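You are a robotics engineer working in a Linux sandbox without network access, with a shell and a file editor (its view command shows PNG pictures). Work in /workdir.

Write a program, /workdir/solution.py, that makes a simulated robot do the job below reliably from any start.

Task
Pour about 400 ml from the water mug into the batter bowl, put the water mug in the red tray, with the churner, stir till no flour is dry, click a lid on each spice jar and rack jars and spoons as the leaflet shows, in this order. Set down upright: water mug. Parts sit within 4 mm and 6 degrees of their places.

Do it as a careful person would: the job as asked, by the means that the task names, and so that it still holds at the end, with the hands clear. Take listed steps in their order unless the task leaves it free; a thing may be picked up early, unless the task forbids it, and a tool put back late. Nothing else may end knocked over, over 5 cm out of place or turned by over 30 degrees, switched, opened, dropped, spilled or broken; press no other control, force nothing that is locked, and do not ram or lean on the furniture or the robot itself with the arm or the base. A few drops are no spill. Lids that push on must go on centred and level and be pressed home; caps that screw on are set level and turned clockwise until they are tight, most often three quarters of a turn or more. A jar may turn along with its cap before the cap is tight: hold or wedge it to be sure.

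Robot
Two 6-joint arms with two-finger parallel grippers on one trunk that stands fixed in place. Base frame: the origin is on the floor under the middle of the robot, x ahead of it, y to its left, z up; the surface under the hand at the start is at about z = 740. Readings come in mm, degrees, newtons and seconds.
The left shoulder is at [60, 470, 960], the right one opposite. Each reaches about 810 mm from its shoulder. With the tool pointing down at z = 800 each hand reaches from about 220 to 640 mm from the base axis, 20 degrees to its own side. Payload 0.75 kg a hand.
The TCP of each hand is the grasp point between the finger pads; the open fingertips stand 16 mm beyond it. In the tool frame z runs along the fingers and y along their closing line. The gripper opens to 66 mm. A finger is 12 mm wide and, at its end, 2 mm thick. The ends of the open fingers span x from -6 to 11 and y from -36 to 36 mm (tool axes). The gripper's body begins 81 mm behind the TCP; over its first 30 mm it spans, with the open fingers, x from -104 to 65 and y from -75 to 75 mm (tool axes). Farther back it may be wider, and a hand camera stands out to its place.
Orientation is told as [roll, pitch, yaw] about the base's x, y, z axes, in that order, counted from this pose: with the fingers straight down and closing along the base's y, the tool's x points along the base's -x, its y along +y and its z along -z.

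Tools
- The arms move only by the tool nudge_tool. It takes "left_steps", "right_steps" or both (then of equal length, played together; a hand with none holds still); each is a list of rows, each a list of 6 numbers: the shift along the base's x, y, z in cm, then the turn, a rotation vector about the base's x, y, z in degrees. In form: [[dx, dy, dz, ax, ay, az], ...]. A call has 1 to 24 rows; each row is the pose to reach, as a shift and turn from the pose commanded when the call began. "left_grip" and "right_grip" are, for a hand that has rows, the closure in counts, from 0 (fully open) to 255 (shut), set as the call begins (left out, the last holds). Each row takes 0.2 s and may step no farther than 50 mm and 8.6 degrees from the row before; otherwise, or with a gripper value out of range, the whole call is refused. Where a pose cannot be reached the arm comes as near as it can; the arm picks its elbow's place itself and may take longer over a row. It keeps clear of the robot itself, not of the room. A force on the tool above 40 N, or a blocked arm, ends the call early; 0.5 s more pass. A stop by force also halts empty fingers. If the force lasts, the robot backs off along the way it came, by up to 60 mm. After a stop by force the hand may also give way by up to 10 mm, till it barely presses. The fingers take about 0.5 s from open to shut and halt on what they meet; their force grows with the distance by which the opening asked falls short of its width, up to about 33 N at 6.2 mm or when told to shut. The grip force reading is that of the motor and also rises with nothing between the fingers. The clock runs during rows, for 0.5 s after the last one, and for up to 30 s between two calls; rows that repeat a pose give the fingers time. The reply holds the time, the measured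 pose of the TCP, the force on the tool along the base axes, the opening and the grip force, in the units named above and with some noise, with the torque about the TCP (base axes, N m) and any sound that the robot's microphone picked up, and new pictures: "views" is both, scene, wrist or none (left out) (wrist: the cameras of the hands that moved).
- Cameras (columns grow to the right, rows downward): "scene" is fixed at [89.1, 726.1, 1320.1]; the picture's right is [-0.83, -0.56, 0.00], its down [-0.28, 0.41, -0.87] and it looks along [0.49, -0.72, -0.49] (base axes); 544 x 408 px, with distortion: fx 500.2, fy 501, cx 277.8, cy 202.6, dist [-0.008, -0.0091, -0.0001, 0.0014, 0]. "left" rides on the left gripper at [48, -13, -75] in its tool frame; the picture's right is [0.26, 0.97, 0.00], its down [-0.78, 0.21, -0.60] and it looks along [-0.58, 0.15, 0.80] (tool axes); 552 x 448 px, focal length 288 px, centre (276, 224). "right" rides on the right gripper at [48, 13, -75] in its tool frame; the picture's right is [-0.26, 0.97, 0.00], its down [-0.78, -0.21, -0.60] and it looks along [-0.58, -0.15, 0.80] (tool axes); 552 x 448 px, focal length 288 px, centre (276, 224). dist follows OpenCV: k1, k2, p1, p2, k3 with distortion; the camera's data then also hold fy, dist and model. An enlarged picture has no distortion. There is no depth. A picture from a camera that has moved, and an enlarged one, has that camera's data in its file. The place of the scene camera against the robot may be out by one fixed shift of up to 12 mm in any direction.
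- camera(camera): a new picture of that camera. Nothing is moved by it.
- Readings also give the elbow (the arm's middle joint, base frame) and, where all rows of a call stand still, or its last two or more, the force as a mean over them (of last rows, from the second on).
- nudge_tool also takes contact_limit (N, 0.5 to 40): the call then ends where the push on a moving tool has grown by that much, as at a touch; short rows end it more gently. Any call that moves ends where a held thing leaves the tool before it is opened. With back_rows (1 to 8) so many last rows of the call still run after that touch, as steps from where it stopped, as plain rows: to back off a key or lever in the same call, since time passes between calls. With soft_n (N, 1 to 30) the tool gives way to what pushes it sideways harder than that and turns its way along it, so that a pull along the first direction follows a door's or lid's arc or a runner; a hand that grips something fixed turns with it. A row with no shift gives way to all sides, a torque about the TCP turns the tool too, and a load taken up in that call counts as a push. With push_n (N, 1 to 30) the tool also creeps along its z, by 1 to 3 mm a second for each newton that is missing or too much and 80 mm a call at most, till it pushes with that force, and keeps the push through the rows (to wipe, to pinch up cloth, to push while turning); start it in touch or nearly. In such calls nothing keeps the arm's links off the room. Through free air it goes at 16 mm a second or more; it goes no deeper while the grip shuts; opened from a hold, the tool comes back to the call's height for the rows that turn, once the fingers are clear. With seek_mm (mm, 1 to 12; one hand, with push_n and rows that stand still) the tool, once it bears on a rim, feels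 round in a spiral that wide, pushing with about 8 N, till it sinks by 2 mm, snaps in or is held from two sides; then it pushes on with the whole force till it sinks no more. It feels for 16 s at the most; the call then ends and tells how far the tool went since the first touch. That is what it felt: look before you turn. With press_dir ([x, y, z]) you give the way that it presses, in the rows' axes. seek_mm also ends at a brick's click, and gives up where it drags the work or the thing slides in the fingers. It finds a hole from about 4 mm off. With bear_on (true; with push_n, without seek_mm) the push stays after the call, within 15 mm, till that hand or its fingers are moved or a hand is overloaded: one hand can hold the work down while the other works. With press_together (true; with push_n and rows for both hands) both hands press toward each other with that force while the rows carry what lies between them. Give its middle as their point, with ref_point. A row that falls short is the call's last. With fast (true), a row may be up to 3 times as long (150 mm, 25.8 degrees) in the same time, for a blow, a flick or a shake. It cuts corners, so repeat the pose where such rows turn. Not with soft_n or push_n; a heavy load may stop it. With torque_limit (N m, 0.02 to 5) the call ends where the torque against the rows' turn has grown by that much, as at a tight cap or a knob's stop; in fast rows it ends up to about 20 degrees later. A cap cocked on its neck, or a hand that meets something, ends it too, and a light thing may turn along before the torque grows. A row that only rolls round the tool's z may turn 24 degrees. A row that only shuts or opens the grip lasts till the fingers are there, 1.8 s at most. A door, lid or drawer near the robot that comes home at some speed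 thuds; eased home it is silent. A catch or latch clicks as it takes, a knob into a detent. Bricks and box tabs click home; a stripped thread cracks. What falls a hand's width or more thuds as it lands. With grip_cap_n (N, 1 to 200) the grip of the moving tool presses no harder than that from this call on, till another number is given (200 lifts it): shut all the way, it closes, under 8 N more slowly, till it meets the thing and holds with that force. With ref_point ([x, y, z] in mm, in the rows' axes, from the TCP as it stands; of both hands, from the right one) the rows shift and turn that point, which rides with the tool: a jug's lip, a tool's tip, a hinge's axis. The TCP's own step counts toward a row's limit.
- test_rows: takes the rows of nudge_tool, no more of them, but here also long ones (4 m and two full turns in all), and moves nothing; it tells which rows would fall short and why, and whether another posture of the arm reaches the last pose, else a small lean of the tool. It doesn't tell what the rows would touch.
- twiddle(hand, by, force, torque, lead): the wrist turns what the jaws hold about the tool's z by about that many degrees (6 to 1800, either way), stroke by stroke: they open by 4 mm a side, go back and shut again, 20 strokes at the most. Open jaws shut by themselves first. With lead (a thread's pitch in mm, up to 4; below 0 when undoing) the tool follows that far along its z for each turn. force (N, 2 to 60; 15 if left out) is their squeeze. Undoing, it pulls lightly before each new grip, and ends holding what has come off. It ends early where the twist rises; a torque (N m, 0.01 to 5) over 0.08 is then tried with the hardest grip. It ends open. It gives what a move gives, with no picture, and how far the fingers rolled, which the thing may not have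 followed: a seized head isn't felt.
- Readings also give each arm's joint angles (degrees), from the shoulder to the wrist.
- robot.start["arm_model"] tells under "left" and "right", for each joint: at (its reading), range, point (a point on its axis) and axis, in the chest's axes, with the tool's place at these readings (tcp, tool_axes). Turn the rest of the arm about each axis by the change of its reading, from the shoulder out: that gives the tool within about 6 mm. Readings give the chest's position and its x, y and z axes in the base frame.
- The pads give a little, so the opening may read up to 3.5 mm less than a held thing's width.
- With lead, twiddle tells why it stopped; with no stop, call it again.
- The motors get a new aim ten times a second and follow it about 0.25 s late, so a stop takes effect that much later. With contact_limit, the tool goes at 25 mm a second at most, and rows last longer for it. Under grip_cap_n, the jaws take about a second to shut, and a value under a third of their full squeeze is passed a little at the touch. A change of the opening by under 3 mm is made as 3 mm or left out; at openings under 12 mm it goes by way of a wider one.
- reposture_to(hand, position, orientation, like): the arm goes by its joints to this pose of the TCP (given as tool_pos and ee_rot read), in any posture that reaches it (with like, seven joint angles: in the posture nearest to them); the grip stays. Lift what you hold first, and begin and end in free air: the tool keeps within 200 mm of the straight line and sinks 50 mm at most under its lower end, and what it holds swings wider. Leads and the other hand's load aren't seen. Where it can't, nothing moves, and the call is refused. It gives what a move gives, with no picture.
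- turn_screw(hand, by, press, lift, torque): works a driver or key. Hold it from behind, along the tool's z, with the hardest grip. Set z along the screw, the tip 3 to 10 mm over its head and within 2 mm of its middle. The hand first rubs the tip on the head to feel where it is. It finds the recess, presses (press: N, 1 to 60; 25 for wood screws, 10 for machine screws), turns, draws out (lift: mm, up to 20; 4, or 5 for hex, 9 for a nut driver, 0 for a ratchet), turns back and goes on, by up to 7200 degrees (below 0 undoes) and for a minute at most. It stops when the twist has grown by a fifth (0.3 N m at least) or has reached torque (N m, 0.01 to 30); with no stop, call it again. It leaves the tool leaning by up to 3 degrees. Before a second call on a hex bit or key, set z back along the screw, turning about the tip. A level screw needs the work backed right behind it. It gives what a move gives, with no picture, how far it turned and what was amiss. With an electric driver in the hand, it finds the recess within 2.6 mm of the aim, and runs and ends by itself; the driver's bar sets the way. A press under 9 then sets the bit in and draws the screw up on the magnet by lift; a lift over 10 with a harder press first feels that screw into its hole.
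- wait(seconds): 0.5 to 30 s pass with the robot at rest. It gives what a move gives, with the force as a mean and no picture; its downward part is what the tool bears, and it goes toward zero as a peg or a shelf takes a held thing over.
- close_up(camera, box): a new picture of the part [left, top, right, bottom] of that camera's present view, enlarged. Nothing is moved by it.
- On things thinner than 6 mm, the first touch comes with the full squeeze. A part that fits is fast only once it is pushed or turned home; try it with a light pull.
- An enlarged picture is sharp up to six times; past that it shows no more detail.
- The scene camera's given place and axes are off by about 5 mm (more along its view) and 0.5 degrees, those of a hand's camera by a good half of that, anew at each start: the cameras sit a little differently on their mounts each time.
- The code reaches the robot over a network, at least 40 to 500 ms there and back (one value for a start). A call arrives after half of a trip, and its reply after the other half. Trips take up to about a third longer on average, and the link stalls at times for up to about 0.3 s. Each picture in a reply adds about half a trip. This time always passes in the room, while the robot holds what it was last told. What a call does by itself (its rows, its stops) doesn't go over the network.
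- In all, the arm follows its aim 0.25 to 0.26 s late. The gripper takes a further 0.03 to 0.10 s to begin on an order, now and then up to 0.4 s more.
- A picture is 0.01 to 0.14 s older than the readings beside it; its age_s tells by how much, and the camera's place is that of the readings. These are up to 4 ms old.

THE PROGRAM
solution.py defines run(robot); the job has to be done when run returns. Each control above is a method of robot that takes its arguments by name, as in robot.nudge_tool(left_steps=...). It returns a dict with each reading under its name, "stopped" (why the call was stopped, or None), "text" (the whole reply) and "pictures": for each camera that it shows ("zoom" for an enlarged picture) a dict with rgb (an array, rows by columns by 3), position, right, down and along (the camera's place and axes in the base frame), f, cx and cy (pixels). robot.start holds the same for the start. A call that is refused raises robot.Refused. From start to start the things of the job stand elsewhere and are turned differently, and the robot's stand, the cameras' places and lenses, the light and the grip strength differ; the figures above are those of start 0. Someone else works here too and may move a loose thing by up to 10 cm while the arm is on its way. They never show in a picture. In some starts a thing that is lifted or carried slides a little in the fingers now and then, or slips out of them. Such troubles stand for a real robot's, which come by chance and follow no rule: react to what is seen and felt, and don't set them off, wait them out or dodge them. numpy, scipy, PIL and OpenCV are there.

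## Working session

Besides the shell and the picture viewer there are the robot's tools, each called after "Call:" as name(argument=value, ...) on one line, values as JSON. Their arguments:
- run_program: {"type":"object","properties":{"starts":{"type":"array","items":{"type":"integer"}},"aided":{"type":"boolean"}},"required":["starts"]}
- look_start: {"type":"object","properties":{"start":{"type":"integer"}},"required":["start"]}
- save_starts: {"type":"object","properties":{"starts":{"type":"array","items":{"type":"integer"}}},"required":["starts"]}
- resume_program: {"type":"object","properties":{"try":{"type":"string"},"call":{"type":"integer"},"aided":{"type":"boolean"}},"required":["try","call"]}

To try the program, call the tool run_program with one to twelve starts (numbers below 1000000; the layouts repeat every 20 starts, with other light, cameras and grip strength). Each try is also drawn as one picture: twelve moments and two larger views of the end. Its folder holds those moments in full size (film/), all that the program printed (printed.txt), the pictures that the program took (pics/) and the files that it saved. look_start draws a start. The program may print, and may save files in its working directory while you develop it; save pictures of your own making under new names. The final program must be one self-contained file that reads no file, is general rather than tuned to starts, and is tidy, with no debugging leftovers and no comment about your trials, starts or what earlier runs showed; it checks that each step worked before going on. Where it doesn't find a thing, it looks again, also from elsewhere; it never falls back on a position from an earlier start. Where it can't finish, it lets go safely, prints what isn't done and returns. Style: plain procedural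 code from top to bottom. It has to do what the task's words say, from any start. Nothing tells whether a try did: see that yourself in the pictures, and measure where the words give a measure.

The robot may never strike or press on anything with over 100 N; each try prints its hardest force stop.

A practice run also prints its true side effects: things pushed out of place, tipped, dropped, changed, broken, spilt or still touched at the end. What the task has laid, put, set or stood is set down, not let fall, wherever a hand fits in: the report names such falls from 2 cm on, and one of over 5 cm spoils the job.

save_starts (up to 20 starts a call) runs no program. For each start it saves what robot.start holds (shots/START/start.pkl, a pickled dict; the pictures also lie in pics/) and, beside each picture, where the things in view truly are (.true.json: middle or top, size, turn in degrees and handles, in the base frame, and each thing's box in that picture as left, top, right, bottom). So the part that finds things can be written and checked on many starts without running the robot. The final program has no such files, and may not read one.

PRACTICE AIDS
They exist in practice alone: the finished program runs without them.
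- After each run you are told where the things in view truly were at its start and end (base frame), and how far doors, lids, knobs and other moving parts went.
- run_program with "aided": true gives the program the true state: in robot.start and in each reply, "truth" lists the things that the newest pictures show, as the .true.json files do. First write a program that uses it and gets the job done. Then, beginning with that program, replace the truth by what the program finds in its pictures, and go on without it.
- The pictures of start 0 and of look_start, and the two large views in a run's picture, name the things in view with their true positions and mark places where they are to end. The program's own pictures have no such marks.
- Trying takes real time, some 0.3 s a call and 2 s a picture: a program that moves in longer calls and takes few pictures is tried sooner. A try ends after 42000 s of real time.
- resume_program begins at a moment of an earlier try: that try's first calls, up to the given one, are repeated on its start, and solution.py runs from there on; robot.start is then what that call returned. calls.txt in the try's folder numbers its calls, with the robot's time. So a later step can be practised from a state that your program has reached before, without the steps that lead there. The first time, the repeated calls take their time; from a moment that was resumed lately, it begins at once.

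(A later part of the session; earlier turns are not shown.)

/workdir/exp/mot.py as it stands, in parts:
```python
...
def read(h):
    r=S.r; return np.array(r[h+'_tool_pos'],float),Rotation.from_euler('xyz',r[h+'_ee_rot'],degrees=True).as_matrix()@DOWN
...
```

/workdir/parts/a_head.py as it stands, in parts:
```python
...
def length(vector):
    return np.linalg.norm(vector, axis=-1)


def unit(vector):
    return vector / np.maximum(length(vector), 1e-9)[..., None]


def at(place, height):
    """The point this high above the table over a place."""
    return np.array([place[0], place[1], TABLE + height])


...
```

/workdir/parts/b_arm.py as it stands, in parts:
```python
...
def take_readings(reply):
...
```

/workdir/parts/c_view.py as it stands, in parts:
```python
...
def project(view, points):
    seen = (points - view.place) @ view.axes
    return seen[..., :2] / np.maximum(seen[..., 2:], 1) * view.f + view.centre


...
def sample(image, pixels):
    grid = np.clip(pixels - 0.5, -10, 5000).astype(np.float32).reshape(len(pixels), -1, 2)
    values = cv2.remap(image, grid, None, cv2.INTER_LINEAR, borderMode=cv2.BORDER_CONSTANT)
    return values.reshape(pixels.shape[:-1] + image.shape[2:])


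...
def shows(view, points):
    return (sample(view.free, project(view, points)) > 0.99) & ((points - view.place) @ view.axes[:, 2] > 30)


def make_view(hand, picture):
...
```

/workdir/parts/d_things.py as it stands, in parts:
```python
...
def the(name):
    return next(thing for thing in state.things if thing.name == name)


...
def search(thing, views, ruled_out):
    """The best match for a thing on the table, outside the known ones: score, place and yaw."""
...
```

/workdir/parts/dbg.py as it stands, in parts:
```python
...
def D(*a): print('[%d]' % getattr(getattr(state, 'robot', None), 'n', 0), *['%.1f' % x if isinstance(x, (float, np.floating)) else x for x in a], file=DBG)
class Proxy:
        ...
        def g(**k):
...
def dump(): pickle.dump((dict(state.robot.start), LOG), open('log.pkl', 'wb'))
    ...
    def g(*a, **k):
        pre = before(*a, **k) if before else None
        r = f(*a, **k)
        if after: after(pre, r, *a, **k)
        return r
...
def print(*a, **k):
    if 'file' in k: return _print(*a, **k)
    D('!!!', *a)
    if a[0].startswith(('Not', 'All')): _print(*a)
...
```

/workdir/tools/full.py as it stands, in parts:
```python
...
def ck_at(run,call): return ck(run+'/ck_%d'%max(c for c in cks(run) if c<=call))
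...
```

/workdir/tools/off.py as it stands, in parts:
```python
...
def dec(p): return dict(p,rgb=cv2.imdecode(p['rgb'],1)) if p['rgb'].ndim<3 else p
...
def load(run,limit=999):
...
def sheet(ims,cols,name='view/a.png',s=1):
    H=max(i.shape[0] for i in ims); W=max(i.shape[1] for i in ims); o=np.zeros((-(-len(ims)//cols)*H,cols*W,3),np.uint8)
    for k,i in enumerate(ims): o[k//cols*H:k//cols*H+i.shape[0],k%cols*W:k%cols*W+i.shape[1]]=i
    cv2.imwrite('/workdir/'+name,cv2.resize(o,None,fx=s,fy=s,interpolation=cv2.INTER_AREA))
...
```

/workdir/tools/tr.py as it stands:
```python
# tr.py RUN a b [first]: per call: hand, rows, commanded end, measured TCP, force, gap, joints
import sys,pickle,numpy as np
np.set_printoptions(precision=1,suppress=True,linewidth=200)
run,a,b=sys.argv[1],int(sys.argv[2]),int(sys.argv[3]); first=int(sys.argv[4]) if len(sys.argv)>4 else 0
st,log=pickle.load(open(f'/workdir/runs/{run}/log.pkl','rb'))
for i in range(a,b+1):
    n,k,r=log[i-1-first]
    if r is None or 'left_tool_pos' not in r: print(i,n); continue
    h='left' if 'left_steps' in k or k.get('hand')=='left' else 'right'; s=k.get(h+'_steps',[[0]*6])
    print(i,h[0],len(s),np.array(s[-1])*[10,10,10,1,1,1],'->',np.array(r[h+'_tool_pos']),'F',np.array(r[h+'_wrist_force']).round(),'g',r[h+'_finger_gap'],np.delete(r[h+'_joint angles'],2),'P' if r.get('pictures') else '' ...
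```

```bash
cd /workdir; for r in runs/026_start{60,61,62,63,66,69}; do echo "== $r"; grep -E "=====|GRIP|PUT|PUSH" $r/dbg.txt | sed -E 's/cpu.*//; s/TRUE.*//' | awk '{printf "%s | ", $0; if ($2=="=====") ; } END {print ""}' | sed -E 's/\[[0-9]+\] //g; s/=====/\n/g' | cut -c1-260; done
```

```text
== runs/026_start60

 find the things sim 1.7  | 
 pour the water sim 128.0  | 
 stir the batter sim 173.2  | GRIP churner l tilt0 sw-50 c0.1 r517 | PUT churner l tilt0 sw-51 c0.1 r518 | 
 close the turmeric jar sim 262.1  | GRIP lid 6 l tilt35 sw-8 c0.2 r390 | GRIP lid 6 l tilt35 sw-8 c0.2 r390 | GRIP lid 6 l tilt35 sw-8 c0.2 r390 | PUT lid 6 l tilt35 sw0 c0.0 r686 | 
 close the salt jar sim 353.2  | GRIP lid 5 r tilt20 sw0 c0.0 r630 | PUT lid 5 r tilt20 sw0 c0.0 r577 | 
 close the chilli jar sim 413.3  | GRIP lid 4 r tilt20 sw8 c1.4 r651 | PUT lid 4 r tilt20 sw0 c0.0 r384 | 
 close the coriander jar sim 459.3  | GRIP lid 2 r tilt0 sw0 c0.0 r480 | PUT lid 2 r tilt0 sw0 c0.0 r370 | 
 close the mustard jar sim 520.2  | GRIP lid 1 r tilt0 sw15 c0.0 r439 | PUT lid 1 r tilt0 sw0 c0.0 r517 | 
 close the cumin jar sim 587.7  | GRIP lid 3 r tilt0 sw0 c0.0 r313 | PUT lid 3 r tilt0 sw0 c0.0 r430 | 
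 draw the rack near sim 633.4  | GRIP salt r tilt0 sw0 c0.0 r579 | PUT salt r tilt0 sw0 c0.0 r494 | PUSH rack 12 [-59.4 -21.3  19. ] [-25.3 -73.1  17. ]  | PUSH rack 12 [-122.7  -20.9   19. ] [-107.9  -49.3   17. ]  | 
 rack the turmeric jar sim 738.5  | GRIP turmeric r tilt49 sw0 c0.0 r557 | PUT turmeric r tilt49 sw0 c1.4 r740 | 
 rack the chilli jar sim 787.1  | GRIP chilli r tilt42 sw0 c0.0 r386 | PUT chilli r tilt42 sw7 c0.9 r715 | 
 rack the mustard jar sim 839.8  | GRIP mustard r tilt35 sw-64 c1.7 r516 | PUT mustard r tilt35 sw16 c0.7 r695 | 
 rack the salt jar sim 889.8  | GRIP salt r tilt28 sw0 c0.0 r495 | PUT salt r tilt28 sw0 c0.3 r680 | 
 rack the cumin jar sim 943.2  | GRIP cumin r tilt20 sw0 c0.0 r432 | PUT cumin r tilt20 sw16 c0.6 r652 | 
 rack the coriander jar sim 985.6  | GRIP coriander r tilt20 sw0 c0.0 r369 | PUT coriander r tilt20 sw23 c0.1 r630 | 
 rack spoon 1 sim 1074.0  | PUSH spoon 1 12 [24.8 36.8 15. ] [ 10.8 -46.7  15. ]  | GRIP spoon 1 r tilt20 sw-6 c0.0 r612 | PUT spoon 1 r tilt20 sw-11 c1.4 r641 | 
 rack spoon 2 sim 1152.3  | PUSH spoon 2 15 [-31.2   3.9  12. ] [ -52.7 -106.     8. ]  | PUSH spoon 2 15 [-29.7   3.3  12. ] [-92.8 -89.3   8. ]  | PUSH spoon 2 12 [24.8 36.8 15. ] [-44.7 -40.4  15. ]  | GRIP spoon 2 r tilt10 sw0 c0.0 r584 | PUT spoon 2 r til
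 take the hands away sim 1309.7  | 
== runs/026_start61

 find the things sim 1.6  | 
 pour the water sim 122.1  | 
 stir the batter sim 166.6  | GRIP churner l tilt15 sw-43 c0.2 r532 | PUT churner l tilt15 sw-44 c0.2 r536 | 
 close the chilli jar sim 241.4  | GRIP lid 6 r tilt0 sw0 c0.0 r494 | PUT lid 6 r tilt0 sw0 c0.0 r557 | 
 close the turmeric jar sim 308.9  | GRIP lid 4 r tilt0 sw0 c0.0 r552 | PUT lid 4 r tilt0 sw0 c0.0 r474 | 
 close the coriander jar sim 369.5  | GRIP lid 2 r tilt0 sw0 c0.0 r446 | PUT lid 2 r tilt0 sw0 c0.0 r296 | 
 close the salt jar sim 425.6  | GRIP lid 5 r tilt0 sw0 c0.0 r522 | PUT lid 5 r tilt0 sw0 c0.0 r387 | 
 close the mustard jar sim 463.1  | GRIP lid 3 r tilt0 sw45 c0.1 r370 | PUT lid 3 r tilt0 sw0 c0.0 r471 | 
 close the cumin jar sim 524.2  | GRIP lid 1 r tilt10 sw0 c0.0 r381 | PUT lid 1 r tilt10 sw0 c0.0 r602 | 
 draw the rack near sim 571.4  | 
 rack the turmeric jar sim 571.4  | GRIP turmeric r tilt42 sw-64 c2.6 r474 | PUT turmeric r tilt42 sw0 c0.0 r697 | 
 rack the chilli jar sim 613.2  | GRIP chilli r tilt28 sw0 c0.0 r556 | PUT chilli r tilt28 sw8 c0.3 r667 | 
 rack the mustard jar sim 656.4  | GRIP mustard r tilt20 sw0 c0.0 r471 | PUT mustard r tilt20 sw16 c0.6 r642 | 
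 rack the salt jar sim 692.7  | GRIP salt r tilt20 sw0 c0.0 r386 | PUT salt r tilt20 sw0 c0.0 r639 | 
 rack the cumin jar sim 744.3  | GRIP cumin r tilt10 sw0 c0.0 r600 | PUT cumin r tilt10 sw16 c0.3 r606 | 
 rack the coriander jar sim 784.8  | GRIP coriander r tilt10 sw0 c0.0 r294 | PUT coriander r tilt10 sw23 c0.1 r579 | 
 rack spoon 2 sim 826.9  | GRIP spoon 2 r tilt0 sw-9 c0.0 r377 | PUT spoon 2 r tilt0 sw-15 c3.5 r584 | 
 rack spoon 1 sim 870.8  | GRIP spoon 1 r tilt0 sw89 c0.6 r508 | PUT spoon 1 r tilt0 sw-10 c1.4 r572 | 
 take the hands away sim 915.2  | 
== runs/026_start62

 find the things sim 1.6  | 
 pour the water sim 121.5  | 
 stir the batter sim 165.2  | GRIP churner l tilt8 sw-48 c0.1 r542 | PUT churner l tilt8 sw-48 c0.1 r544 | 
 close the coriander jar sim 241.8  | GRIP lid 2 r tilt20 sw8 c0.0 r628 | PUT lid 2 r tilt20 sw8 c0.0 r620 | GRIP lid 2 l tilt0 sw0 c0.0 r421 | PUT lid 2 l tilt0 sw45 c0.4 r542 | 
 close the chilli jar sim 359.9  | GRIP lid 4 r tilt35 sw64 c2.0 r487 | PUT lid 4 r tilt35 sw0 c0.0 r690 | 
 close the turmeric jar sim 447.6  | GRIP lid 5 r tilt10 sw8 c0.0 r598 | PUT lid 5 r tilt10 sw8 c0.0 r564 | 
 close the mustard jar sim 496.4  | GRIP lid 1 r tilt0 sw0 c0.0 r506 | PUT lid 1 r tilt0 sw0 c0.0 r384 | 
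 close the salt jar sim 553.8  | GRIP lid 6 r tilt0 sw0 c0.0 r228 | PUT lid 6 r tilt0 sw0 c0.0 r550 | 
 close the cumin jar sim 601.2  | GRIP lid 3 r tilt42 sw0 c0.0 r492 | PUT lid 3 r tilt42 sw0 c0.0 r695 | 
 draw the rack near sim 649.3  | PUSH rack 12 [-58.6 -20.8  19. ] [-34.6 -69.2  17. ]  | GRIP salt r tilt0 sw0 c0.0 r550 | PUT salt r tilt0 sw0 c0.0 r445 | PUSH rack 12 [  6.2 -20.5  19. ] [ 13.9 -41.1  17. ]  | 
 rack the turmeric jar sim 747.3  | GRIP turmeric r tilt49 sw0 c0.1 r564 | PUT turmeric r tilt49 sw0 c0.9 r737 | 
 rack the chilli jar sim 816.1  | GRIP chilli r tilt42 sw0 c0.0 r690 | PUT chilli r tilt42 sw7 c1.2 r717 | 
 rack the mustard jar sim 860.5  | GRIP mustard r tilt42 sw0 c0.0 r381 | PUT mustard r tilt42 sw23 c0.9 r702 | 
 rack the salt jar sim 907.8  | GRIP salt r tilt28 sw16 c1.0 r445 | PUT salt r tilt28 sw0 c0.0 r675 | 
 rack the cumin jar sim 947.4  | GRIP cumin r tilt35 sw0 c0.0 r692 | PUT cumin r tilt35 sw23 c0.4 r652 | 
 rack the coriander jar sim 985.8  | GRIP coriander l tilt0 sw45 c0.3 r543 | PUT coriander l tilt0 sw0 c0.0 r421 | GRIP coriander r tilt20 sw8 c0.0 r620 | PUT coriander r tilt20 sw23 c0.1 r636 | 
 rack spoon 1 sim 1088.6  | GRIP spoon 1 r tilt20 sw-9 c3.6 r352 | PUT spoon 1 r tilt20 sw-6 c1.1 r652 | GRIP spoon 1 r tilt20 sw-4 c2.6 r663 | PUT spoon 1 r tilt20 sw-6 c0.9 r653 | GRIP spoon 1 r tilt20 sw-5 c2.3 r657 | PUT spoon 1 r tilt20 sw-6 c1.1 r652 | G
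 rack spoon 2 sim 1254.7  | GRIP spoon 2 r tilt20 sw98 c1.0 r552 | PUT spoon 2 r tilt20 sw-1 c0.8 r649 | GRIP spoon 2 r tilt20 sw-7 c0.4 r654 | PUT spoon 2 r tilt20 sw-1 c0.7 r649 | GRIP spoon 2 r tilt20 sw-3 c0.0 r658 | PUT spoon 2 r tilt20 sw-1 c0.6 r649 | 
 take the hands away sim 1372.6  | 
== runs/026_start63

 find the things sim 1.6  | 
 pour the water sim 124.6  | 
 stir the batter sim 168.5  | GRIP churner l tilt0 sw-56 c0.1 r413 | PUT churner l tilt0 sw-56 c0.1 r415 | 
 close the coriander jar sim 251.6  | GRIP lid 5 l tilt0 sw0 c0.0 r554 | PUT lid 5 l tilt0 sw0 c0.0 r389 | 
 close the chilli jar sim 317.1  | GRIP lid 6 l tilt0 sw60 c0.8 r453 | PUT lid 6 l tilt0 sw0 c0.0 r558 | 
 close the salt jar sim 382.5  | GRIP lid 2 r tilt0 sw0 c0.0 r425 | GRIP lid 2 r tilt0 sw0 c0.0 r464 | PUT lid 2 r tilt0 sw0 c0.0 r573 | 
 close the mustard jar sim 495.5  | GRIP lid 4 r tilt10 sw0 c0.0 r347 | PUT lid 4 r tilt10 sw0 c0.0 r597 | 
 close the turmeric jar sim 567.3  | GRIP lid 3 r tilt0 sw0 c0.0 r438 | PUT lid 3 r tilt0 sw0 c1.1 r585 | 
 close the cumin jar sim 631.0  | GRIP lid 1 r tilt0 sw0 c0.0 r291 | PUT lid 1 r tilt0 sw0 c0.0 r543 | 
 draw the rack near sim 695.9  | GRIP turmeric r tilt10 sw0 c0.0 r587 | PUT turmeric r tilt10 sw0 c0.0 r512 | GRIP cumin r tilt0 sw0 c0.0 r545 | PUT cumin r tilt0 sw0 c0.0 r486 | GRIP spoon 2 r tilt0 sw59 c0.3 r559 | PUT spoon 2 r tilt0 sw0 c0.0 r520 | PUSH ra
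 rack the turmeric jar sim 827.7  | GRIP turmeric l tilt49 sw0 c0.8 r692 | PUT turmeric l tilt49 sw0 c0.1 r723 | 
 rack the chilli jar sim 886.3  | GRIP chilli r tilt49 sw-8 c1.1 r727 | PUT chilli r tilt49 sw8 c0.9 r712 | 
 rack the mustard jar sim 942.4  | GRIP mustard r tilt35 sw0 c0.0 r597 | PUT mustard r tilt35 sw15 c0.4 r686 | 
 rack the salt jar sim 986.2  | GRIP salt r tilt35 sw0 c0.0 r574 | PUT salt r tilt35 sw0 c0.0 r685 | 
 rack the cumin jar sim 1038.6  | GRIP cumin r tilt28 sw0 c0.0 r485 | PUT cumin r tilt28 sw8 c0.1 r652 | PUT cumin r tilt28 sw0 c0.0 r484 | GRIP cumin r tilt28 sw0 c0.0 r485 | PUT cumin r tilt28 sw7 c0.1 r652 | 
 rack the coriander jar sim 1296.6  | GRIP coriander r tilt42 sw0 c1.1 r717 | PUT coriander r tilt42 sw15 c1.3 r623 | 
 rack spoon 2 sim 1347.0  | GRIP spoon 2 r tilt20 sw0 c0.0 r516 | PUT spoon 2 r tilt20 sw-17 c1.5 r627 | 
 rack spoon 1 sim 1394.4  | PUSH spoon 1 12 [24.8 36.8 15. ] [ 10.8 -46.7  15. ]  | GRIP spoon 1 r tilt20 sw-12 c0.0 r634 | PUT spoon 1 r tilt20 sw-12 c1.0 r613 | GRIP spoon 1 r tilt10 sw-5 c0.0 r617 | PUT spoon 1 r tilt10 sw-12 c1.1 r613 | 
 take the hands away sim 1509.6  | 
== runs/026_start66

 find the things sim 1.9  | 
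 pour the water sim 133.9  | 
 stir the batter sim 178.9  | GRIP churner l tilt0 sw-47 c0.1 r488 | PUT churner l tilt0 sw-47 c0.1 r489 | 
 close the chilli jar sim 262.4  | GRIP lid 6 l tilt10 sw0 c0.0 r585 | PUT lid 6 l tilt10 sw0 c0.0 r456 | 
 close the coriander jar sim 328.8  | GRIP lid 4 l tilt28 sw0 c0.0 r651 | PUT lid 4 l tilt28 sw0 c0.0 r612 | 
 close the cumin jar sim 380.8  | GRIP lid 2 r tilt0 sw0 c0.0 r424 | PUT lid 2 r tilt0 sw0 c0.0 r435 | 
 close the salt jar sim 451.1  | GRIP lid 5 r tilt0 sw0 c0.0 r506 | PUT lid 5 r tilt0 sw0 c0.0 r559 | 
 close the turmeric jar sim 519.0  | GRIP lid 1 r tilt0 sw0 c0.0 r330 | PUT lid 1 r tilt0 sw0 c0.0 r293 | 
 close the mustard jar sim 584.2  | GRIP lid 3 r tilt0 sw0 c0.0 r414 | PUT lid 3 r tilt0 sw0 c0.0 r500 | 
 draw the rack near sim 654.1  | GRIP salt r tilt0 sw0 c0.0 r562 | PUT salt r tilt0 sw0 c0.0 r447 | PUSH rack 12 [-59.6 -21.4  19. ] [-24.3 -72.4  17. ]  | PUSH rack 12 [-123.  -21.   19.] [-106.2  -50.6   17. ]  | 
 rack the turmeric jar sim 766.2  | GRIP turmeric r tilt0 sw0 c0.0 r292 | PUT turmeric r tilt0 sw0 c0.0 r420 | GRIP turmeric r tilt49 sw0 c0.0 r420 | PUT turmeric r tilt49 sw0 c2.3 r741 | 
 rack the chilli jar sim 848.4  | GRIP chilli r tilt42 sw0 c0.0 r652 | PUT chilli r tilt42 sw8 c1.2 r714 | 
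 rack the mustard jar sim 916.3  | GRIP mustard r tilt42 sw-8 c1.3 r498 | PUT mustard r tilt42 sw23 c0.7 r691 | 
 rack the salt jar sim 983.9  | GRIP salt r tilt42 sw0 c0.0 r448 | PUT salt r tilt42 sw0 c0.0 r682 | 
 rack the cumin jar sim 1040.1  | GRIP cumin r tilt20 sw0 c0.0 r434 | PUT cumin r tilt20 sw15 c0.9 r652 | 
 rack the coriander jar sim 1091.3  | GRIP coriander r tilt42 sw0 c0.0 r707 | PUT coriander r tilt42 sw24 c1.5 r628 | 
 rack spoon 1 sim 1152.9  | GRIP spoon 1 r tilt20 sw80 c0.9 r582 | PUT spoon 1 r tilt20 sw-13 c1.4 r635 | 
 rack spoon 2 sim 1198.0  | PUSH spoon 2 12 [24.8 36.8 15. ] [-15.6 -51.9  15. ]  | PUSH spoon 2 12 [24.8 36.8 15. ] [ 38.5 -12.6  15. ]  | GRIP spoon 2 r tilt30 sw8 c0.1 r672 | PUT spoon 2 r tilt30 sw-8 c2.5 r625 | 
 take the hands away sim 1317.3  | 
== runs/026_start69

 find the things sim 1.8  | 
 pour the water sim 130.5  | 
 stir the batter sim 176.5  | GRIP churner l tilt0 sw-51 c0.2 r434 | PUT churner l tilt0 sw-50 c0.2 r439 | 
 close the coriander jar sim 262.3  | GRIP lid 4 r tilt0 sw0 c0.0 r571 | PUT lid 4 r tilt0 sw0 c0.0 r537 | 
 close the chilli jar sim 336.2  | GRIP lid 3 r tilt20 sw0 c0.0 r577 | PUT lid 3 r tilt20 sw8 c0.0 r635 | 
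 close the salt jar sim 402.3  | GRIP lid 5 r tilt0 sw0 c0.0 r499 | PUT lid 5 r tilt0 sw0 c0.0 r515 | 
 close the turmeric jar sim 466.1  | GRIP lid 6 r tilt0 sw0 c0.0 r399 | PUT lid 6 r tilt0 sw0 c0.0 r295 | 
 close the cumin jar sim 508.6  | GRIP lid 1 r tilt0 sw0 c0.0 r342 | PUT lid 1 r tilt0 sw0 c0.0 r443 | 
 close the mustard jar sim 550.9  | GRIP lid 2 r tilt0 sw0 c0.0 r438 | PUT lid 2 r tilt0 sw0 c0.0 r316 | 
 draw the rack near sim 588.6  | GRIP chilli r tilt20 sw8 c0.0 r635 | PUT chilli r tilt20 sw0 c0.0 r530 | PUSH rack 12 [  4.8 -21.2  19. ] [ 17.5 -41.6  17. ]  | PUSH rack 12 [  4.8 -21.2  19. ] [ 16.4 -39.9  17. ]  | 
 rack the turmeric jar sim 693.8  | GRIP turmeric r tilt49 sw64 c3.9 r297 | PUT turmeric r tilt49 sw0 c1.6 r739 | 
 rack the chilli jar sim 747.4  | GRIP chilli r tilt49 sw0 c0.0 r529 | PUT chilli r tilt49 sw8 c0.7 r707 | 
 rack the mustard jar sim 790.0  | GRIP mustard r tilt42 sw0 c0.0 r318 | PUT mustard r tilt42 sw16 c0.5 r680 | 
 rack the salt jar sim 845.8  | GRIP salt r tilt28 sw0 c0.0 r516 | PUT salt r tilt28 sw0 c1.0 r683 | 
 rack the cumin jar sim 889.0  | GRIP cumin r tilt20 sw0 c0.0 r441 | PUT cumin r tilt20 sw8 c0.2 r648 | 
 rack the coriander jar sim 934.8  | GRIP coriander r tilt10 sw8 c0.0 r537 | PUT coriander r tilt10 sw15 c0.7 r618 | 
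 rack spoon 1 sim 984.9  | GRIP spoon 1 r tilt20 sw100 c1.1 r538 | PUT spoon 1 r tilt20 sw-18 c1.3 r619 | 
 rack spoon 2 sim 1032.2  | PUSH spoon 2 12 [24.8 36.8 15. ] [ 28.4 -32.7  15. ]  | GRIP spoon 2 r tilt30 sw-8 c0.1 r680 | PUT spoon 2 r tilt30 sw-13 c0.8 r604 | 
 take the hands away sim 1119.9  | 
```

```bash
cd /workdir; python tools/tr.py 026_start61 $(grep "close the turmeric" runs/026_start61/dbg.txt | sed -E 's/\[([0-9]+)\].*/\1/' | awk '{print $1+1, $1+42}') | cut -c1-150; grep -A40 "close the turmeric" runs/026_start61/dbg.txt | grep -E "bear|probe|lower|snap|sight" | head -18 | cut -c1-140
```

```text
154 r 4 [ 0. -0.  0. -0.  0. -0.] -> [296.9  39.4 859.3] F [ 4.  9. -2.] g 56.7 [64.8 49.1 50.9  0.8 79.9  1.4]  
155 r 3 [ 0.2  0.4 12.9  0.2 -0.1  0. ] -> [296.7  39.2 869.7] F [ 1.  2. -4.] g 56.7 [64.8 48.7 49.8  0.8 81.6  1.4]  
156 r 11 [ 168.9 -129.7   -3.3   -0.4    0.3  -21.8] -> [462.6 -85.2 872.2] F [ 9.  9. -2.] g 56.7 [43.4 47.1 52.3  0.8 80.4  1.5]  
157 r 4 [ -1.7  -2.4 -45.9  -1.4   1.5  -0.1] -> [462.7 -87.7 843.9] F [1. 1. 3.] g 56.7 [43.2 48.4 55.2  0.8 76.5  1.3]  
158 r 1 [ 0. -0.  0. -0.  0.  0.] -> [462.6 -87.8 843.7] F [1. 1. 3.] g 56.7 [43.2 48.5 55.2  0.8 76.5  1.3] P 
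159 r 5 [ -1.5   2.4 -51.1   0.   -0.    0.2] -> [463.2 -86.8 792.9] F [1. 0. 2.] g 56.7 [43.2 52.6 57.3  0.8 70.2  1.3]  
160 r 1 [ 0. -0.  0. -0.  0.  0.] -> [463.1 -86.8 792.7] F [ 0. -0.  2.] g 56.7 [43.3 52.6 57.4  0.8 70.2  1.3] P 
161 r 5 [ -0.   -0.1 -34.   -0.   -0.   -0.1] -> [462.2 -87.6 758.5] F [0. 0. 2.] g 56.7 [43.3 55.7 58.3  0.9 66.2  1.3]  
162 r 2 [ 2.1  2.   3.5  0.2 -0.2  0. ] -> [461.7 -88.1 756.7] F [-5. -5.  1.] g 56.7 [43.3 55.9 58.3  0.9 66.2  1.3]  
163 r 2 [ 5.2  4.9 20.6  1.4 -1.5  0. ] -> [463.2 -86.8 760.9] F [ 1.  0. -5.] g 56.7 [43.3 55.5 58.1  0.8 66.3  1.4]  
164 r 2 [ -4.5  -4.2 -19.4  -1.3   1.4   0. ] -> [463.3 -86.4 761.2] F [ 2. -0.  1.] g 56.7 [43.3 55.5 58.1  0.8 66.2  1.4]  
165 r 2 [-0.3 -0.3 -1.6 -0.1  0.1  0. ] -> [463.7 -86.  761. ] F [ 0. -1.  2.] g 56.7 [43.3 55.5 58.1  0.8 66.   1.4]  
166 r 4 [ 0.  0.  0.  0.  0. -0.] -> [463.5 -85.9 760.8] F [-5. -4.  5.] g 46.5 [43.4 55.6 57.9  0.7 66.3  1.5]  
167 r 5 [ 3.7  3.6 55.6  1.4 -1.4  0.1] -> [463.1 -86.  795.6] F [ 3.  3. -5.] g 46.5 [43.4 52.3 57.3  0.7 70.3  1.4]  
168 r 1 [ 0.  0.  0.  0. -0. -0.] -> [463.2 -85.8 796. ] F [ 4.  2. -4.] g 46.5 [43.4 52.3 57.3  0.7 70.3  1.4] P 
169 r 6 [-2.7 -2.4 74.5 -0.   0.1  0.1] -> [462.8 -86.  868.2] F [ 2.  2. -4.] g 46.5 [43.4 47.4 52.4  0.7 80.3  1.5]  
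170 r 10 [  40.7 -158.3   38.3   -0.1    0.5  -16.6] -> [ 505.4 -239.2  915.7] F [10.  5. -1.] g 46.5 [27.1 31.9 71.2  0.8 76.9  1.5]  
171 r 1 [-0. -0.  0.  0.  0. -0.] -> [ 505.3 -239.3  915.8] F [9. 5. 1.] g 46.5 [27.1 31.8 71.2  0.8 76.9  1.5] P 
172 r 1 [ 0. -0.  0.  0.  0. -0.] -> [ 505.2 -239.4  915.9] F [ 9.  5. -2.] g 46.5 [27.1 31.8 71.2  0.8 76.9  1.5] P 
173 r 6 [-19.  -12.2 -90.8  -1.4   1.8  -0.1] -> [ 486.  -250.7  840.9] F [ 1. -0.  2.] g 46.5 [26.9 33.1 84.4  0.8 62.7  1.5]  
174 r 3 [  0.5  -0.1 -13.9  -0.   -0.1   0. ] -> [ 486.9 -250.7  826.8] F [1. 0. 2.] g 46.5 [26.9 34.5 84.8  0.8 60.9  1.5]  
175 r 2 [ 5.8  5.6  2.3  0.4 -0.9  0.3] -> [ 490.7 -248.2  825.8] F [-7. -4.  0.] g 46.5 [27.1 35.3 83.6  0.5 61.2  1.5]  
176 r 2 [-0.8 -2.1 13.   0.8 -0.7 -0.5] -> [ 489.2 -249.   826.6] F [ 8.  4. -2.] g 46.5 [26.9 34.9 84.   1.1 61.2  1.4]  
177 r 3 [ -6.1  -2.1 -26.5  -1.5   3.    0.2] -> [ 485.5 -250.9  813.3] F [-2. -1.  2.] g 46.5 [26.8 36.5 84.   1.1 61.2  1.4]  
178 r 2 [ 3.9  1.8 11.2  1.1 -3.2 -0.1] -> [ 487.2 -250.8  812.4] F [ 7.  4. -3.] g 46.5 [26.9 36.  85.2  0.7 59.1  1.6]  
179 r 2 [ 0.1  0.  -2.2 -0.  -0.  -0. ] -> [ 487.6 -250.6  812. ] F [ 7.  4. -3.] g 46.5 [26.9 36.  85.4  0.7 58.8  1.6]  
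180 r 2 [ 0.1  0.  -2.2 -0.  -0.  -0. ] -> [ 487.9 -250.8  811.8] F [ 6.  2. -2.] g 46.5 [26.9 36.  85.4  0.7 58.6  1.6]  
181 r 6 [-3.1 -1.6 -6.7 -0.4  0.8  0. ] -> [ 486.2 -251.5  810.5] F [1. 1. 3.] g 46.5 [26.9 35.7 86.2  0.7 57.8  1.6]  
182 r 6 [-2.7 -1.4 -5.6 -0.4  0.7  0. ] -> [ 486.4 -251.6  810.4] F [4. 2. 7.] g 46.5 [27.  35.7 86.3  0.5 57.6  1.8]  
183 r 6 [-2.3 -1.2 -4.7 -0.3  0.6 -0. ] -> [ 485.8 -251.7  810.4] F [-3. -1.  9.] g 46.5 [27.  35.7 86.3  0.5 57.8  1.8]  
184 r 6 [ 8.1  4.2 17.   1.1 -2.1 -0. ] -> [ 486.6 -251.2  811.5] F [ 3.  2. -1.] g 46.5 [27.  35.7 86.1  0.5 58.   1.8]  
185 r 4 [ 0. -0. -0. -0.  0.  0.] -> [ 487.  -251.   811.7] F [ 4.  1. -2.] g 56.7 [27.  35.6 86.1  0.5 57.8  1.8]  
186 r 7 [-0.8 -0.2 76.   0.4 -0.6  0.1] -> [ 485.8 -251.3  881.2] F [ 2.  1. -4.] g 56.7 [27.  29.4 82.4  0.5 67.9  1.8]  
187 r 3 [-1.  -1.5  4.9  0.1  0.6 -0.3] -> [ 484.1 -251.6  886. ] F [ 2.  1. -4.] g 56.7 [27.  29.  82.   0.7 69.1  1.7]  
188 r 1 [-0.  0.  0. -0.  0.  0.] -> [ 484.3 -251.6  886.3] F [ 0.  2. -4.] g 56.7 [27.  29.  82.   0.7 69.1  1.7] P 
189 r 4 [-0.  0.  0. -0.  0.  0.] -> [ 484.  -250.8  886.8] F [ 1.  1. -4.] g 0.0 [26.9 29.  81.9  1.  69.2  1.5]  
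190 r 4 [ -1.8  -2.5 -56.6  -1.1   1.7  -0.1] -> [ 487.7 -252.8  846.6] F [1. 1. 2.] g 0.0 [26.6 32.7 83.8  0.9 63.8  1.4]  
191 r 4 [ -1.4   2.2 -23.5  -0.   -0.1   0.3] -> [ 486.7 -251.7  823.4] F [1. 0. 3.] g 0.0 [26.8 34.7 85.2  0.9 60.2  1.5]  
192 r 2 [-0.3  0.2 -2.9 -0.  -0.   0.1] -> [ 486.6 -251.   820.7] F [1. 0. 2.] g 0.0 [26.8 34.9 85.4  0.9 59.7  1.5]  
193 r 2 [ 0. -0. -3. -0. -0. -0.] -> [ 486.5 -251.2  818.3] F [ 1. -0.  5.] g 0.0 [26.9 35.1 85.6  0.9 59.2  1.4]  
194 r 2 [ 0.3  0.2 -1.2  0.  -0.1 -0. ] -> [ 486.6 -251.1  818.2] F [-3. -2.  8.] g 0.0 [27.  35.1 85.7  0.6 59.1  1.7]  
195 r 6 [ -5.5  -2.9 -11.2  -0.7   1.4   0. ] -> [ 486.5 -251.4  817.1] F [-2. -2. 16.] g 0.0 [26.9 35.1 85.9  0.5 58.8  1.8]  
[158]   sight lid 4 match 0.93 shown 1.00 [-0.1 -0.1 -0.3] [-0.  0.  0.] d 180.8
[160]   sight lid 4 match 0.93 shown 1.00 [ 0.3 -0.1 -0.4] [ 0. -0.  0.] d 132.2
[160]   sight lid 4 match 0.93 shown 1.00 [ 0.3 -0.1 -0.4] [ 0. -0. -0.] d 132.2
[168]   sight lid 4 match 0.94 shown 0.60 [ 0.1 -0.3 -0.1] [ 0. -0.  0.] d 103.0
[171]   sight turmeric match 0.97 shown 1.00 [ 0.3  0.1 -0.3] [ 0.  0. -0.] d 247.8
[172]   sight lid 4 match 0.90 shown 0.67 [-0.1  0.6 -1.3] [-0.  -0.3 -0. ] d 103.3
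[177]   probe True [-1.7  0.3 -5.8  1.7 -0.4] [-1.9 -1.1  2. ]
[180]   lower 2.5 -2 [-1.7  0.3  4.7  1.7 -0.4] -> [ 0.9 -0.4  2.8 -0.1 -0. ] [ 5.5  2.  -2.1]
[181]   bear 7 70.0 [0.9 1.1 3. ] 46.5
[182]   bear 13 69.7 [3.6 1.6 6.8] 46.5
[183]   bear 18 69.7 [-2.9 -0.9  9. ] 46.5
[184]   bear 0 70.7 [ 2.6  2.1 -1.3] 46.5
[188]   sight turmeric match 1.00 shown 1.00 [ 1.1  0.4 -0. ] [-0.  0. -0.] d 222.0
[195] TEXT heard: snap
[195]   bear 12 76.5 [-2.3 -1.9 15.6] 0.0
[196]   bear 0 76.8 [ 2.3 -0.3 10.7] 0.0
[202]   sight lid 2 match 0.97 shown 1.00 [ 0.5 -0.  -0.2] [-0. -0.  0.] d 181.0
[204]   sight lid 2 match 0.93 shown 1.00 [ 0.   0.3 -0.2] [ 0. -0. -0.] d 132.5
```

```bash
cd /workdir; cat > /tmp/pr.py <<'EOF'
import glob,re,numpy as np
for f in sorted(glob.glob('/workdir/runs/026_*/dbg.txt')):
    L=open(f).read().split('\n'); cur=None; out=[]; lid=[]
    for l in L:
        m=re.search(r'===== (rack|close) the (\w+) jar',l)
        if '=====' in l: cur=m and m.group(1); (out if cur=='rack' else lid).append('' ) if cur else None
        if cur and ' probe ' in l: (out if cur=='rack' else lid)[-1]+='+' if 'True' in l else '-'
        if cur=='close' and 'bear ' in l: lid[-1]+=' '+l.split()[2]
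        if cur=='close' and 'snap' in l: lid[-1]+='S'
    print(f[-15:-8],' '.join(out),'|',' /'.join(x.replace(' 0','').replace(' 7 13','') for x in lid))
EOF
python /tmp/pr.py
```

```text
start60 + + + + + ------+ | +S 18 /+S 18 /+S 18 /+ 18S 12 /+ 18 12S 20 /+ 7S 13
start61 + + + --+ + + | + 18S 12 /+ 18S 12 /+ 18S 12 /+S 7 /+ 18 12S 20 /+S 18
start62 ---+ + + + + --+ | + 18 12S 20 /+ 18 12S 20 /+ 7S 13 /+ 18S 12 /+S 18 /+ 7S 13
start63 + + + --+ -------++-----+----+ + | + 18 12S 20 /+ 18S 12 /+ 18S 12 /+ 18 12S 20 /+ 18S 12 /+ 18S 12
start66 + --+ --+ -+ + --+ | + 18 12S 20 /+ 7S 13 /+ 18S /+ 18S 12 /+ 18S 12 /+ 18 12S 20
start69 + + + + + + | + 18S 12 /+ 18 12S 20 /+ 18S 12 /+ 7S 13 /+ 7S 13 /+S 7
start71 -+ --+ + + + + | + 18 12S 20 /+S 18 /+ 18S 12 /+ 18 12S 20 /+ 18S /+S 18
start72 --+ -----+ + + -+-----+-------+ + | +S 7 /+ 18 12S 20 /+ 18 12S 20 /+ 18S 12 /+S 7 /+S 7
start75 + + + + + --+ | + 18 12S 20 /+ 7S 13 /+ 18 12S 20 /+ 18S 12 /+ 18S 12 /+ 18S 12
start77 ---+ --+ + ----+ + + | + 7S 13 /+ 18 12S 20 /+ 18 12S 20 /+ 7S 13 /+S 18 /+ 18S 12
start78 + ----+ + --+ --+ + | + 18 12S 20 /+ 18S 12 /+ 18 12S 20 /+ 18S 12 /+ 7S 13 /+ 18S 12
start79 + -+ ----+ + --+ + | +S 7 /+ 18S 12 /+ 18S 12 /+ 18S 12 /+ 7S 13 /+ 7S 13
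```

```bash
cd /workdir; cat > /tmp/du.py <<'EOF'
import pickle,numpy as np,collections
for run in ('026_start61','026_start63','026_start72'):
    st,log=pickle.load(open(f'/workdir/runs/{run}/log.pkl','rb')); t=0; D=collections.defaultdict(list); g={}
    for n,k,r in log:
        if r is None or 't' not in r: continue
        if n=='nudge_tool':
            h='left' if 'left_steps' in k else 'right'; s=k[h+'_steps']; ex=r['t']-t-0.2*len(s)
            if h+'_grip' in k: key='grip %d->%d cap%d'%(round(g[h],-1),round(r[h+'_finger_gap'],-1),k['grip_cap_n'])
            elif 'views' in k: key='pic'
            else: key='move%d'%min(len(s)//4*4,12)
            D[key].append(ex)
        t=r['t']
        if 'left_finger_gap' in r: g={h:r[h+'_finger_gap'] for h in('left','right')}
    print(run,' | '.join('%s n%d min%.2f med%.2f'%(k,len(v),min(v),np.median(v)) for k,v in sorted(D.items()) if len(v)>1))
EOF
python /tmp/du.py; grep -n "radius, angle" old8/f_hands.py; cat tools/off.py | head -30
```

```text
026_start61 grip 0->60 cap200 n4 min1.20 med1.35 | grip 20->20 cap14 n2 min0.50 med0.55 | grip 20->30 cap200 n2 min0.80 med1.20 | grip 30->20 cap7 n2 min1.40 med1.50 | grip 50->50 cap200 n6 min0.60 med0.80 | grip 50->60 cap200 n11 min0.70 med1.00 | grip 60->0 cap200 n4 min0.90 med0.95 | grip 60->50 cap200 n12 min0.70 med0.80 | grip 60->60 cap200 n2 min0.80 med0.85 | grip 70->70 cap200 n3 min0.50 med0.60 | move0 n181 min0.50 med0.60 | move12 n45 min0.50 med0.60 | move4 n162 min0.50 med0.60 | move8 n24 min0.50 med0.60 | pic n101 min0.50 med0.60
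026_start63 grip 0->60 cap200 n5 min1.20 med1.30 | grip 0->70 cap200 n2 min1.00 med1.00 | grip 20->20 cap14 n4 min0.60 med0.60 | grip 20->30 cap200 n4 min0.70 med0.80 | grip 30->20 cap7 n4 min1.60 med1.65 | grip 30->70 cap200 n3 min0.80 med1.00 | grip 50->50 cap200 n6 min0.80 med1.45 | grip 50->60 cap200 n13 min0.60 med1.00 | grip 60->0 cap200 n5 min0.90 med1.10 | grip 60->50 cap200 n15 min0.80 med0.80 | grip 60->60 cap200 n3 min0.70 med0.70 | grip 70->0 cap200 n2 min1.20 med1.20 | grip 70->30 cap200 n2 min1.00 med1.95 | grip 70->60 cap200 n4 min1.10 med1.25 | grip 70->70 cap200 n3 min0.60 med0.60 | move0 n366 min0.50 med0.60 | move12 n80 min0.50 med0.60 | move4 n233 min0.50 med0.60 | move8 n30 min0.50 med0.70 | pic n131 min0.50 med0.60
026_start72 grip 0->60 cap200 n2 min1.20 med1.30 | grip 0->70 cap200 n4 min1.00 med1.00 | grip 20->20 cap14 n4 min0.60 med0.60 | grip 20->30 cap200 n4 min0.80 med0.80 | grip 30->20 cap7 n4 min1.40 med1.50 | grip 30->70 cap200 n3 min0.80 med1.00 | grip 50->50 cap200 n6 min0.60 med0.70 | grip 50->60 cap200 n13 min0.80 med0.80 | grip 60->0 cap200 n3 min1.10 med1.10 | grip 60->50 cap200 n14 min0.80 med0.80 | grip 60->60 cap200 n3 min0.80 med1.00 | grip 70->0 cap200 n3 min1.20 med1.20 | grip 70->30 cap200 n2 min0.90 med1.95 | grip 70->60 cap200 n4 min1.10 med1.55 | grip 70->70 cap200 n3 min0.60 med0.60 | move0 n400 min0.50 med0.60 | move12 n79 min-1.60 med0.70 | move4 n195 min0.50 med0.70 | move8 n27 min0.60 med0.70 | pic n126 min0.60 med0.60
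332:    for radius, angle in rings:
# offline helpers: exec this, then load(run)
import pickle,json,sys,glob,time
for _f in sorted(glob.glob('/workdir/parts/[a-c]_*.py'))+sorted(glob.glob('/workdir/parts/d_*.py')): exec(compile(open(_f).read(),_f,'exec'))
np.set_printoptions(precision=2, suppress=True, linewidth=200)
def dec(p): return dict(p,rgb=cv2.imdecode(p['rgb'],1)) if p['rgb'].ndim<3 else p
class Fake:
    def __init__(s,st): s.start=st
    def reposture_to(s,**k): return s.start
def load(run,limit=999):
    st,log=pickle.load(open(f'/workdir/runs/{run}/log.pkl','rb')); start_arms(Fake(st)); state.views=[]; state.things=[]; state.table_colour={}
    truth={}
    for t in st.get('truth',[]): truth[(t['name'],tuple(t.get('centre',t.get('top'))))]=t
    for n,k,r in log:
        if 'left_tool_pos' in r: take_readings(r)
        for t in r.get('truth',[]): truth[(t['name'],tuple(t.get('centre',t.get('top'))))]=t
        if n=='camera' and k['camera']!='scene' and len(state.views)<limit: state.views.append(make_view(k['camera'],dec(r['pictures'][k['camera']])))
    state.log=log
    return list(truth.values())
def show(v,items=(),up=1,mask=False):
    im=np.clip(v.rgb,0,255); im=255*(im/255)**.8
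    if mask: im=im+(1-v.free)[...,None]*[0,0,90]
    im=cv2.resize(np.clip(im,0,255).astype(np.uint8)[...,::-1],None,fx=up,fy=up,interpolation=cv2.INTER_CUBIC)
    for u,col,r in items:
        for x in u:
            if np.abs(x).max()<5000: cv2.circle(im,(int((x[0]*up-.5)*8),int((x[1]*up-.5)*8)),int(r*8),col,-1,cv2.LINE_AA,3)
    return im
def sheet(ims,cols,name='view/a.png',s=1):
    H=max(i.shape[0] for i in ims); W=max(i.shape[1] for i in ims); o=np.zeros((-(-len(ims)//cols)*H,cols*W,3),np.uint8)
    for k,i in enumerate(ims): o[k//cols*H:k//cols*H+i.shape[0],k%cols*W:k%cols*W+i.shape[1]]=i
    cv2.imwrite('/workdir/'+name,cv2.resize(o,None,fx=s,fy=s,interpolation=cv2.INTER_AREA))
```

```bash
cd /workdir; sed -n 326,334p old8/f_hands.py; cat > /tmp/la.py <<'EOF'
import pickle,numpy as np,glob
o=[]
for f in sorted(glob.glob('/workdir/runs/02[36]_*/log.pkl')):
    st,log=pickle.load(open(f,'rb')); t=0; D=[]
    for n,k,r in log:
        if r is None or 't' not in r: continue
        if n=='nudge_tool':
            h='left' if 'left_steps' in k else 'right'; s=k[h+'_steps']
            if h+'_grip' not in k and len(s)<4 and 'views' not in k: D.append(r['t']-t-0.2*len(s)-.5)
        t=r['t']
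    o.append('%.2f'%np.median(D))
print(o)
EOF
python /tmp/la.py
```

```text
def insert(stance, origin, mouth):
    """Lower the load to its seat through a mouth this high over it, feeling round if it lands on the edge. True if it is in."""
    hover(stance, origin, mouth + 9)
    rings = [(0, 0)] + [(2, angle) for angle in (0, 180, 60, 240, 120, 300)] + [(3.8, angle) for angle in range(0, 360, 45)]
    for radius, angle in rings:
        aim = origin + radius * direction(stance.yaw + angle)
        if probe(stance, aim + mouth * UP) and lower(stance, aim, mouth - 8, -2) < 7:
['0.10', '0.40', '0.20', '0.20', '0.10', '0.10', '0.10', '0.10', '0.40', '0.10', '0.40', '0.30', '0.20', '0.10', '0.10', '0.10', '0.20', '0.20', '0.10', '0.10', '0.10', '0.10', '0.10', '0.40']
```

```bash
cd /workdir; cat /tmp/b1.py; ls view | tail -20 | tr '\n' ' '; ls runs/016_start1 runs/017_start1 | head -30 | tr '\n' ' '
```

```text
exec(open('/workdir/tools/full.py').read())
run='027_start82'; ck_at(run,149)
st,log=pickle.load(open(f'/workdir/runs/{run}/log.pkl','rb'))
bowl=the('bowl'); ims=[]; t=0
for i,(n,k,r) in enumerate(log):
    if r and 't' in r: t=r['t']
    if r and 'left_tool_pos' in r: take_readings(r)
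    if i>196 and n=='close_up':
        v=make_view('left',dec(r['pictures']['zoom']))
        g=np.arange(-90,90,0.5); spots=np.stack(np.meshgrid(g,g,[42.]),-1)[:,:,0]
        im=sample(v.rgb,project(v,bowl.origin+spots)); im=np.ascontiguousarray(np.clip(im*1.3,0,255).astype(np.uint8)[...,::-1])
        cv2.putText(im,'%.1f'%t,(5,20),0,0.7,(255,255,255),2); ims.append(im)
cv2.imwrite('/workdir/view/m.png',np.hstack(ims))
a.png b.png left_0.png left_12.png left_18.png left_6.png m.png right_0.png right_12.png right_18.png right_6.png scene_0.png scene_12.png scene_18.png scene_6.png runs/016_start1: calls.txt ck_churner.pkl ck_stirred.pkl dbg.txt film film.png log.pkl pics printed.txt s0.png s1.png solution.py  runs/017_start1: calls.txt dbg.txt film film.png log.pkl pics printed.txt solution.py 
```

```bash
cd /workdir; cat > /tmp/b2.py <<'EOF'
exec(open('/workdir/tools/full.py').read())
import re
ims=[]; out={}
for f in sorted(glob.glob('/workdir/runs/027_*')):
    run=f.split('/')[-1]; L=open(f+'/dbg.txt').read()
    c0=int(re.search(r'\[(\d+)\] ===== stir',L).group(1)); c1=int(re.search(r'\[(\d+)\] PUT churner',L).group(1))
    ck_at(run,c0); st,log=pickle.load(open(f+'/log.pkl','rb')); bowl=the('bowl'); got=[]; t=0
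    for i,(n,k,r) in enumerate(log):
        if r and 't' in r: t=r['t']
        if i==c1: t1=t
        if r and 'left_tool_pos' in r: take_readings(r)
        if i>c1 and r and r.get('pictures'):
            for h,p in r['pictures'].items():
                v=make_view(k['camera'] if h=='zoom' else h,dec(p))
                g=np.arange(-80,80,1.); spots=bowl.origin+np.stack(np.meshgrid(g,g,[42.]),-1)[:,:,0]
                ins=length((spots-bowl.origin)[...,:2])<66
                if shows(v,spots)[ins].mean()>.8 and unit(v.place-at(bowl.origin,42))[2]>.72:
                    got.append((t-t1,sample(v.rgb,project(v,spots)),sample(v.colour,project(v,spots)),shows(v,spots),unit(v.place-at(bowl.origin,42))[2]))
        if len(got)>=2: break
    out[run]=got
    for dt,rgb,col,sh,z in got[:2]:
        im=np.ascontiguousarray(np.clip(rgb*1.15,0,255).astype(np.uint8)[...,::-1]); cv2.putText(im,'%s %ds'%(run[-2:],dt),(2,12),0,0.42,(0,0,255),1); ims.append(im)
pickle.dump(out,open('/tmp/batter.pkl','wb')); sheet(ims,8,'view/m.png',1.15)
EOF
python /tmp/b2.py
```

```text
(no output)
```

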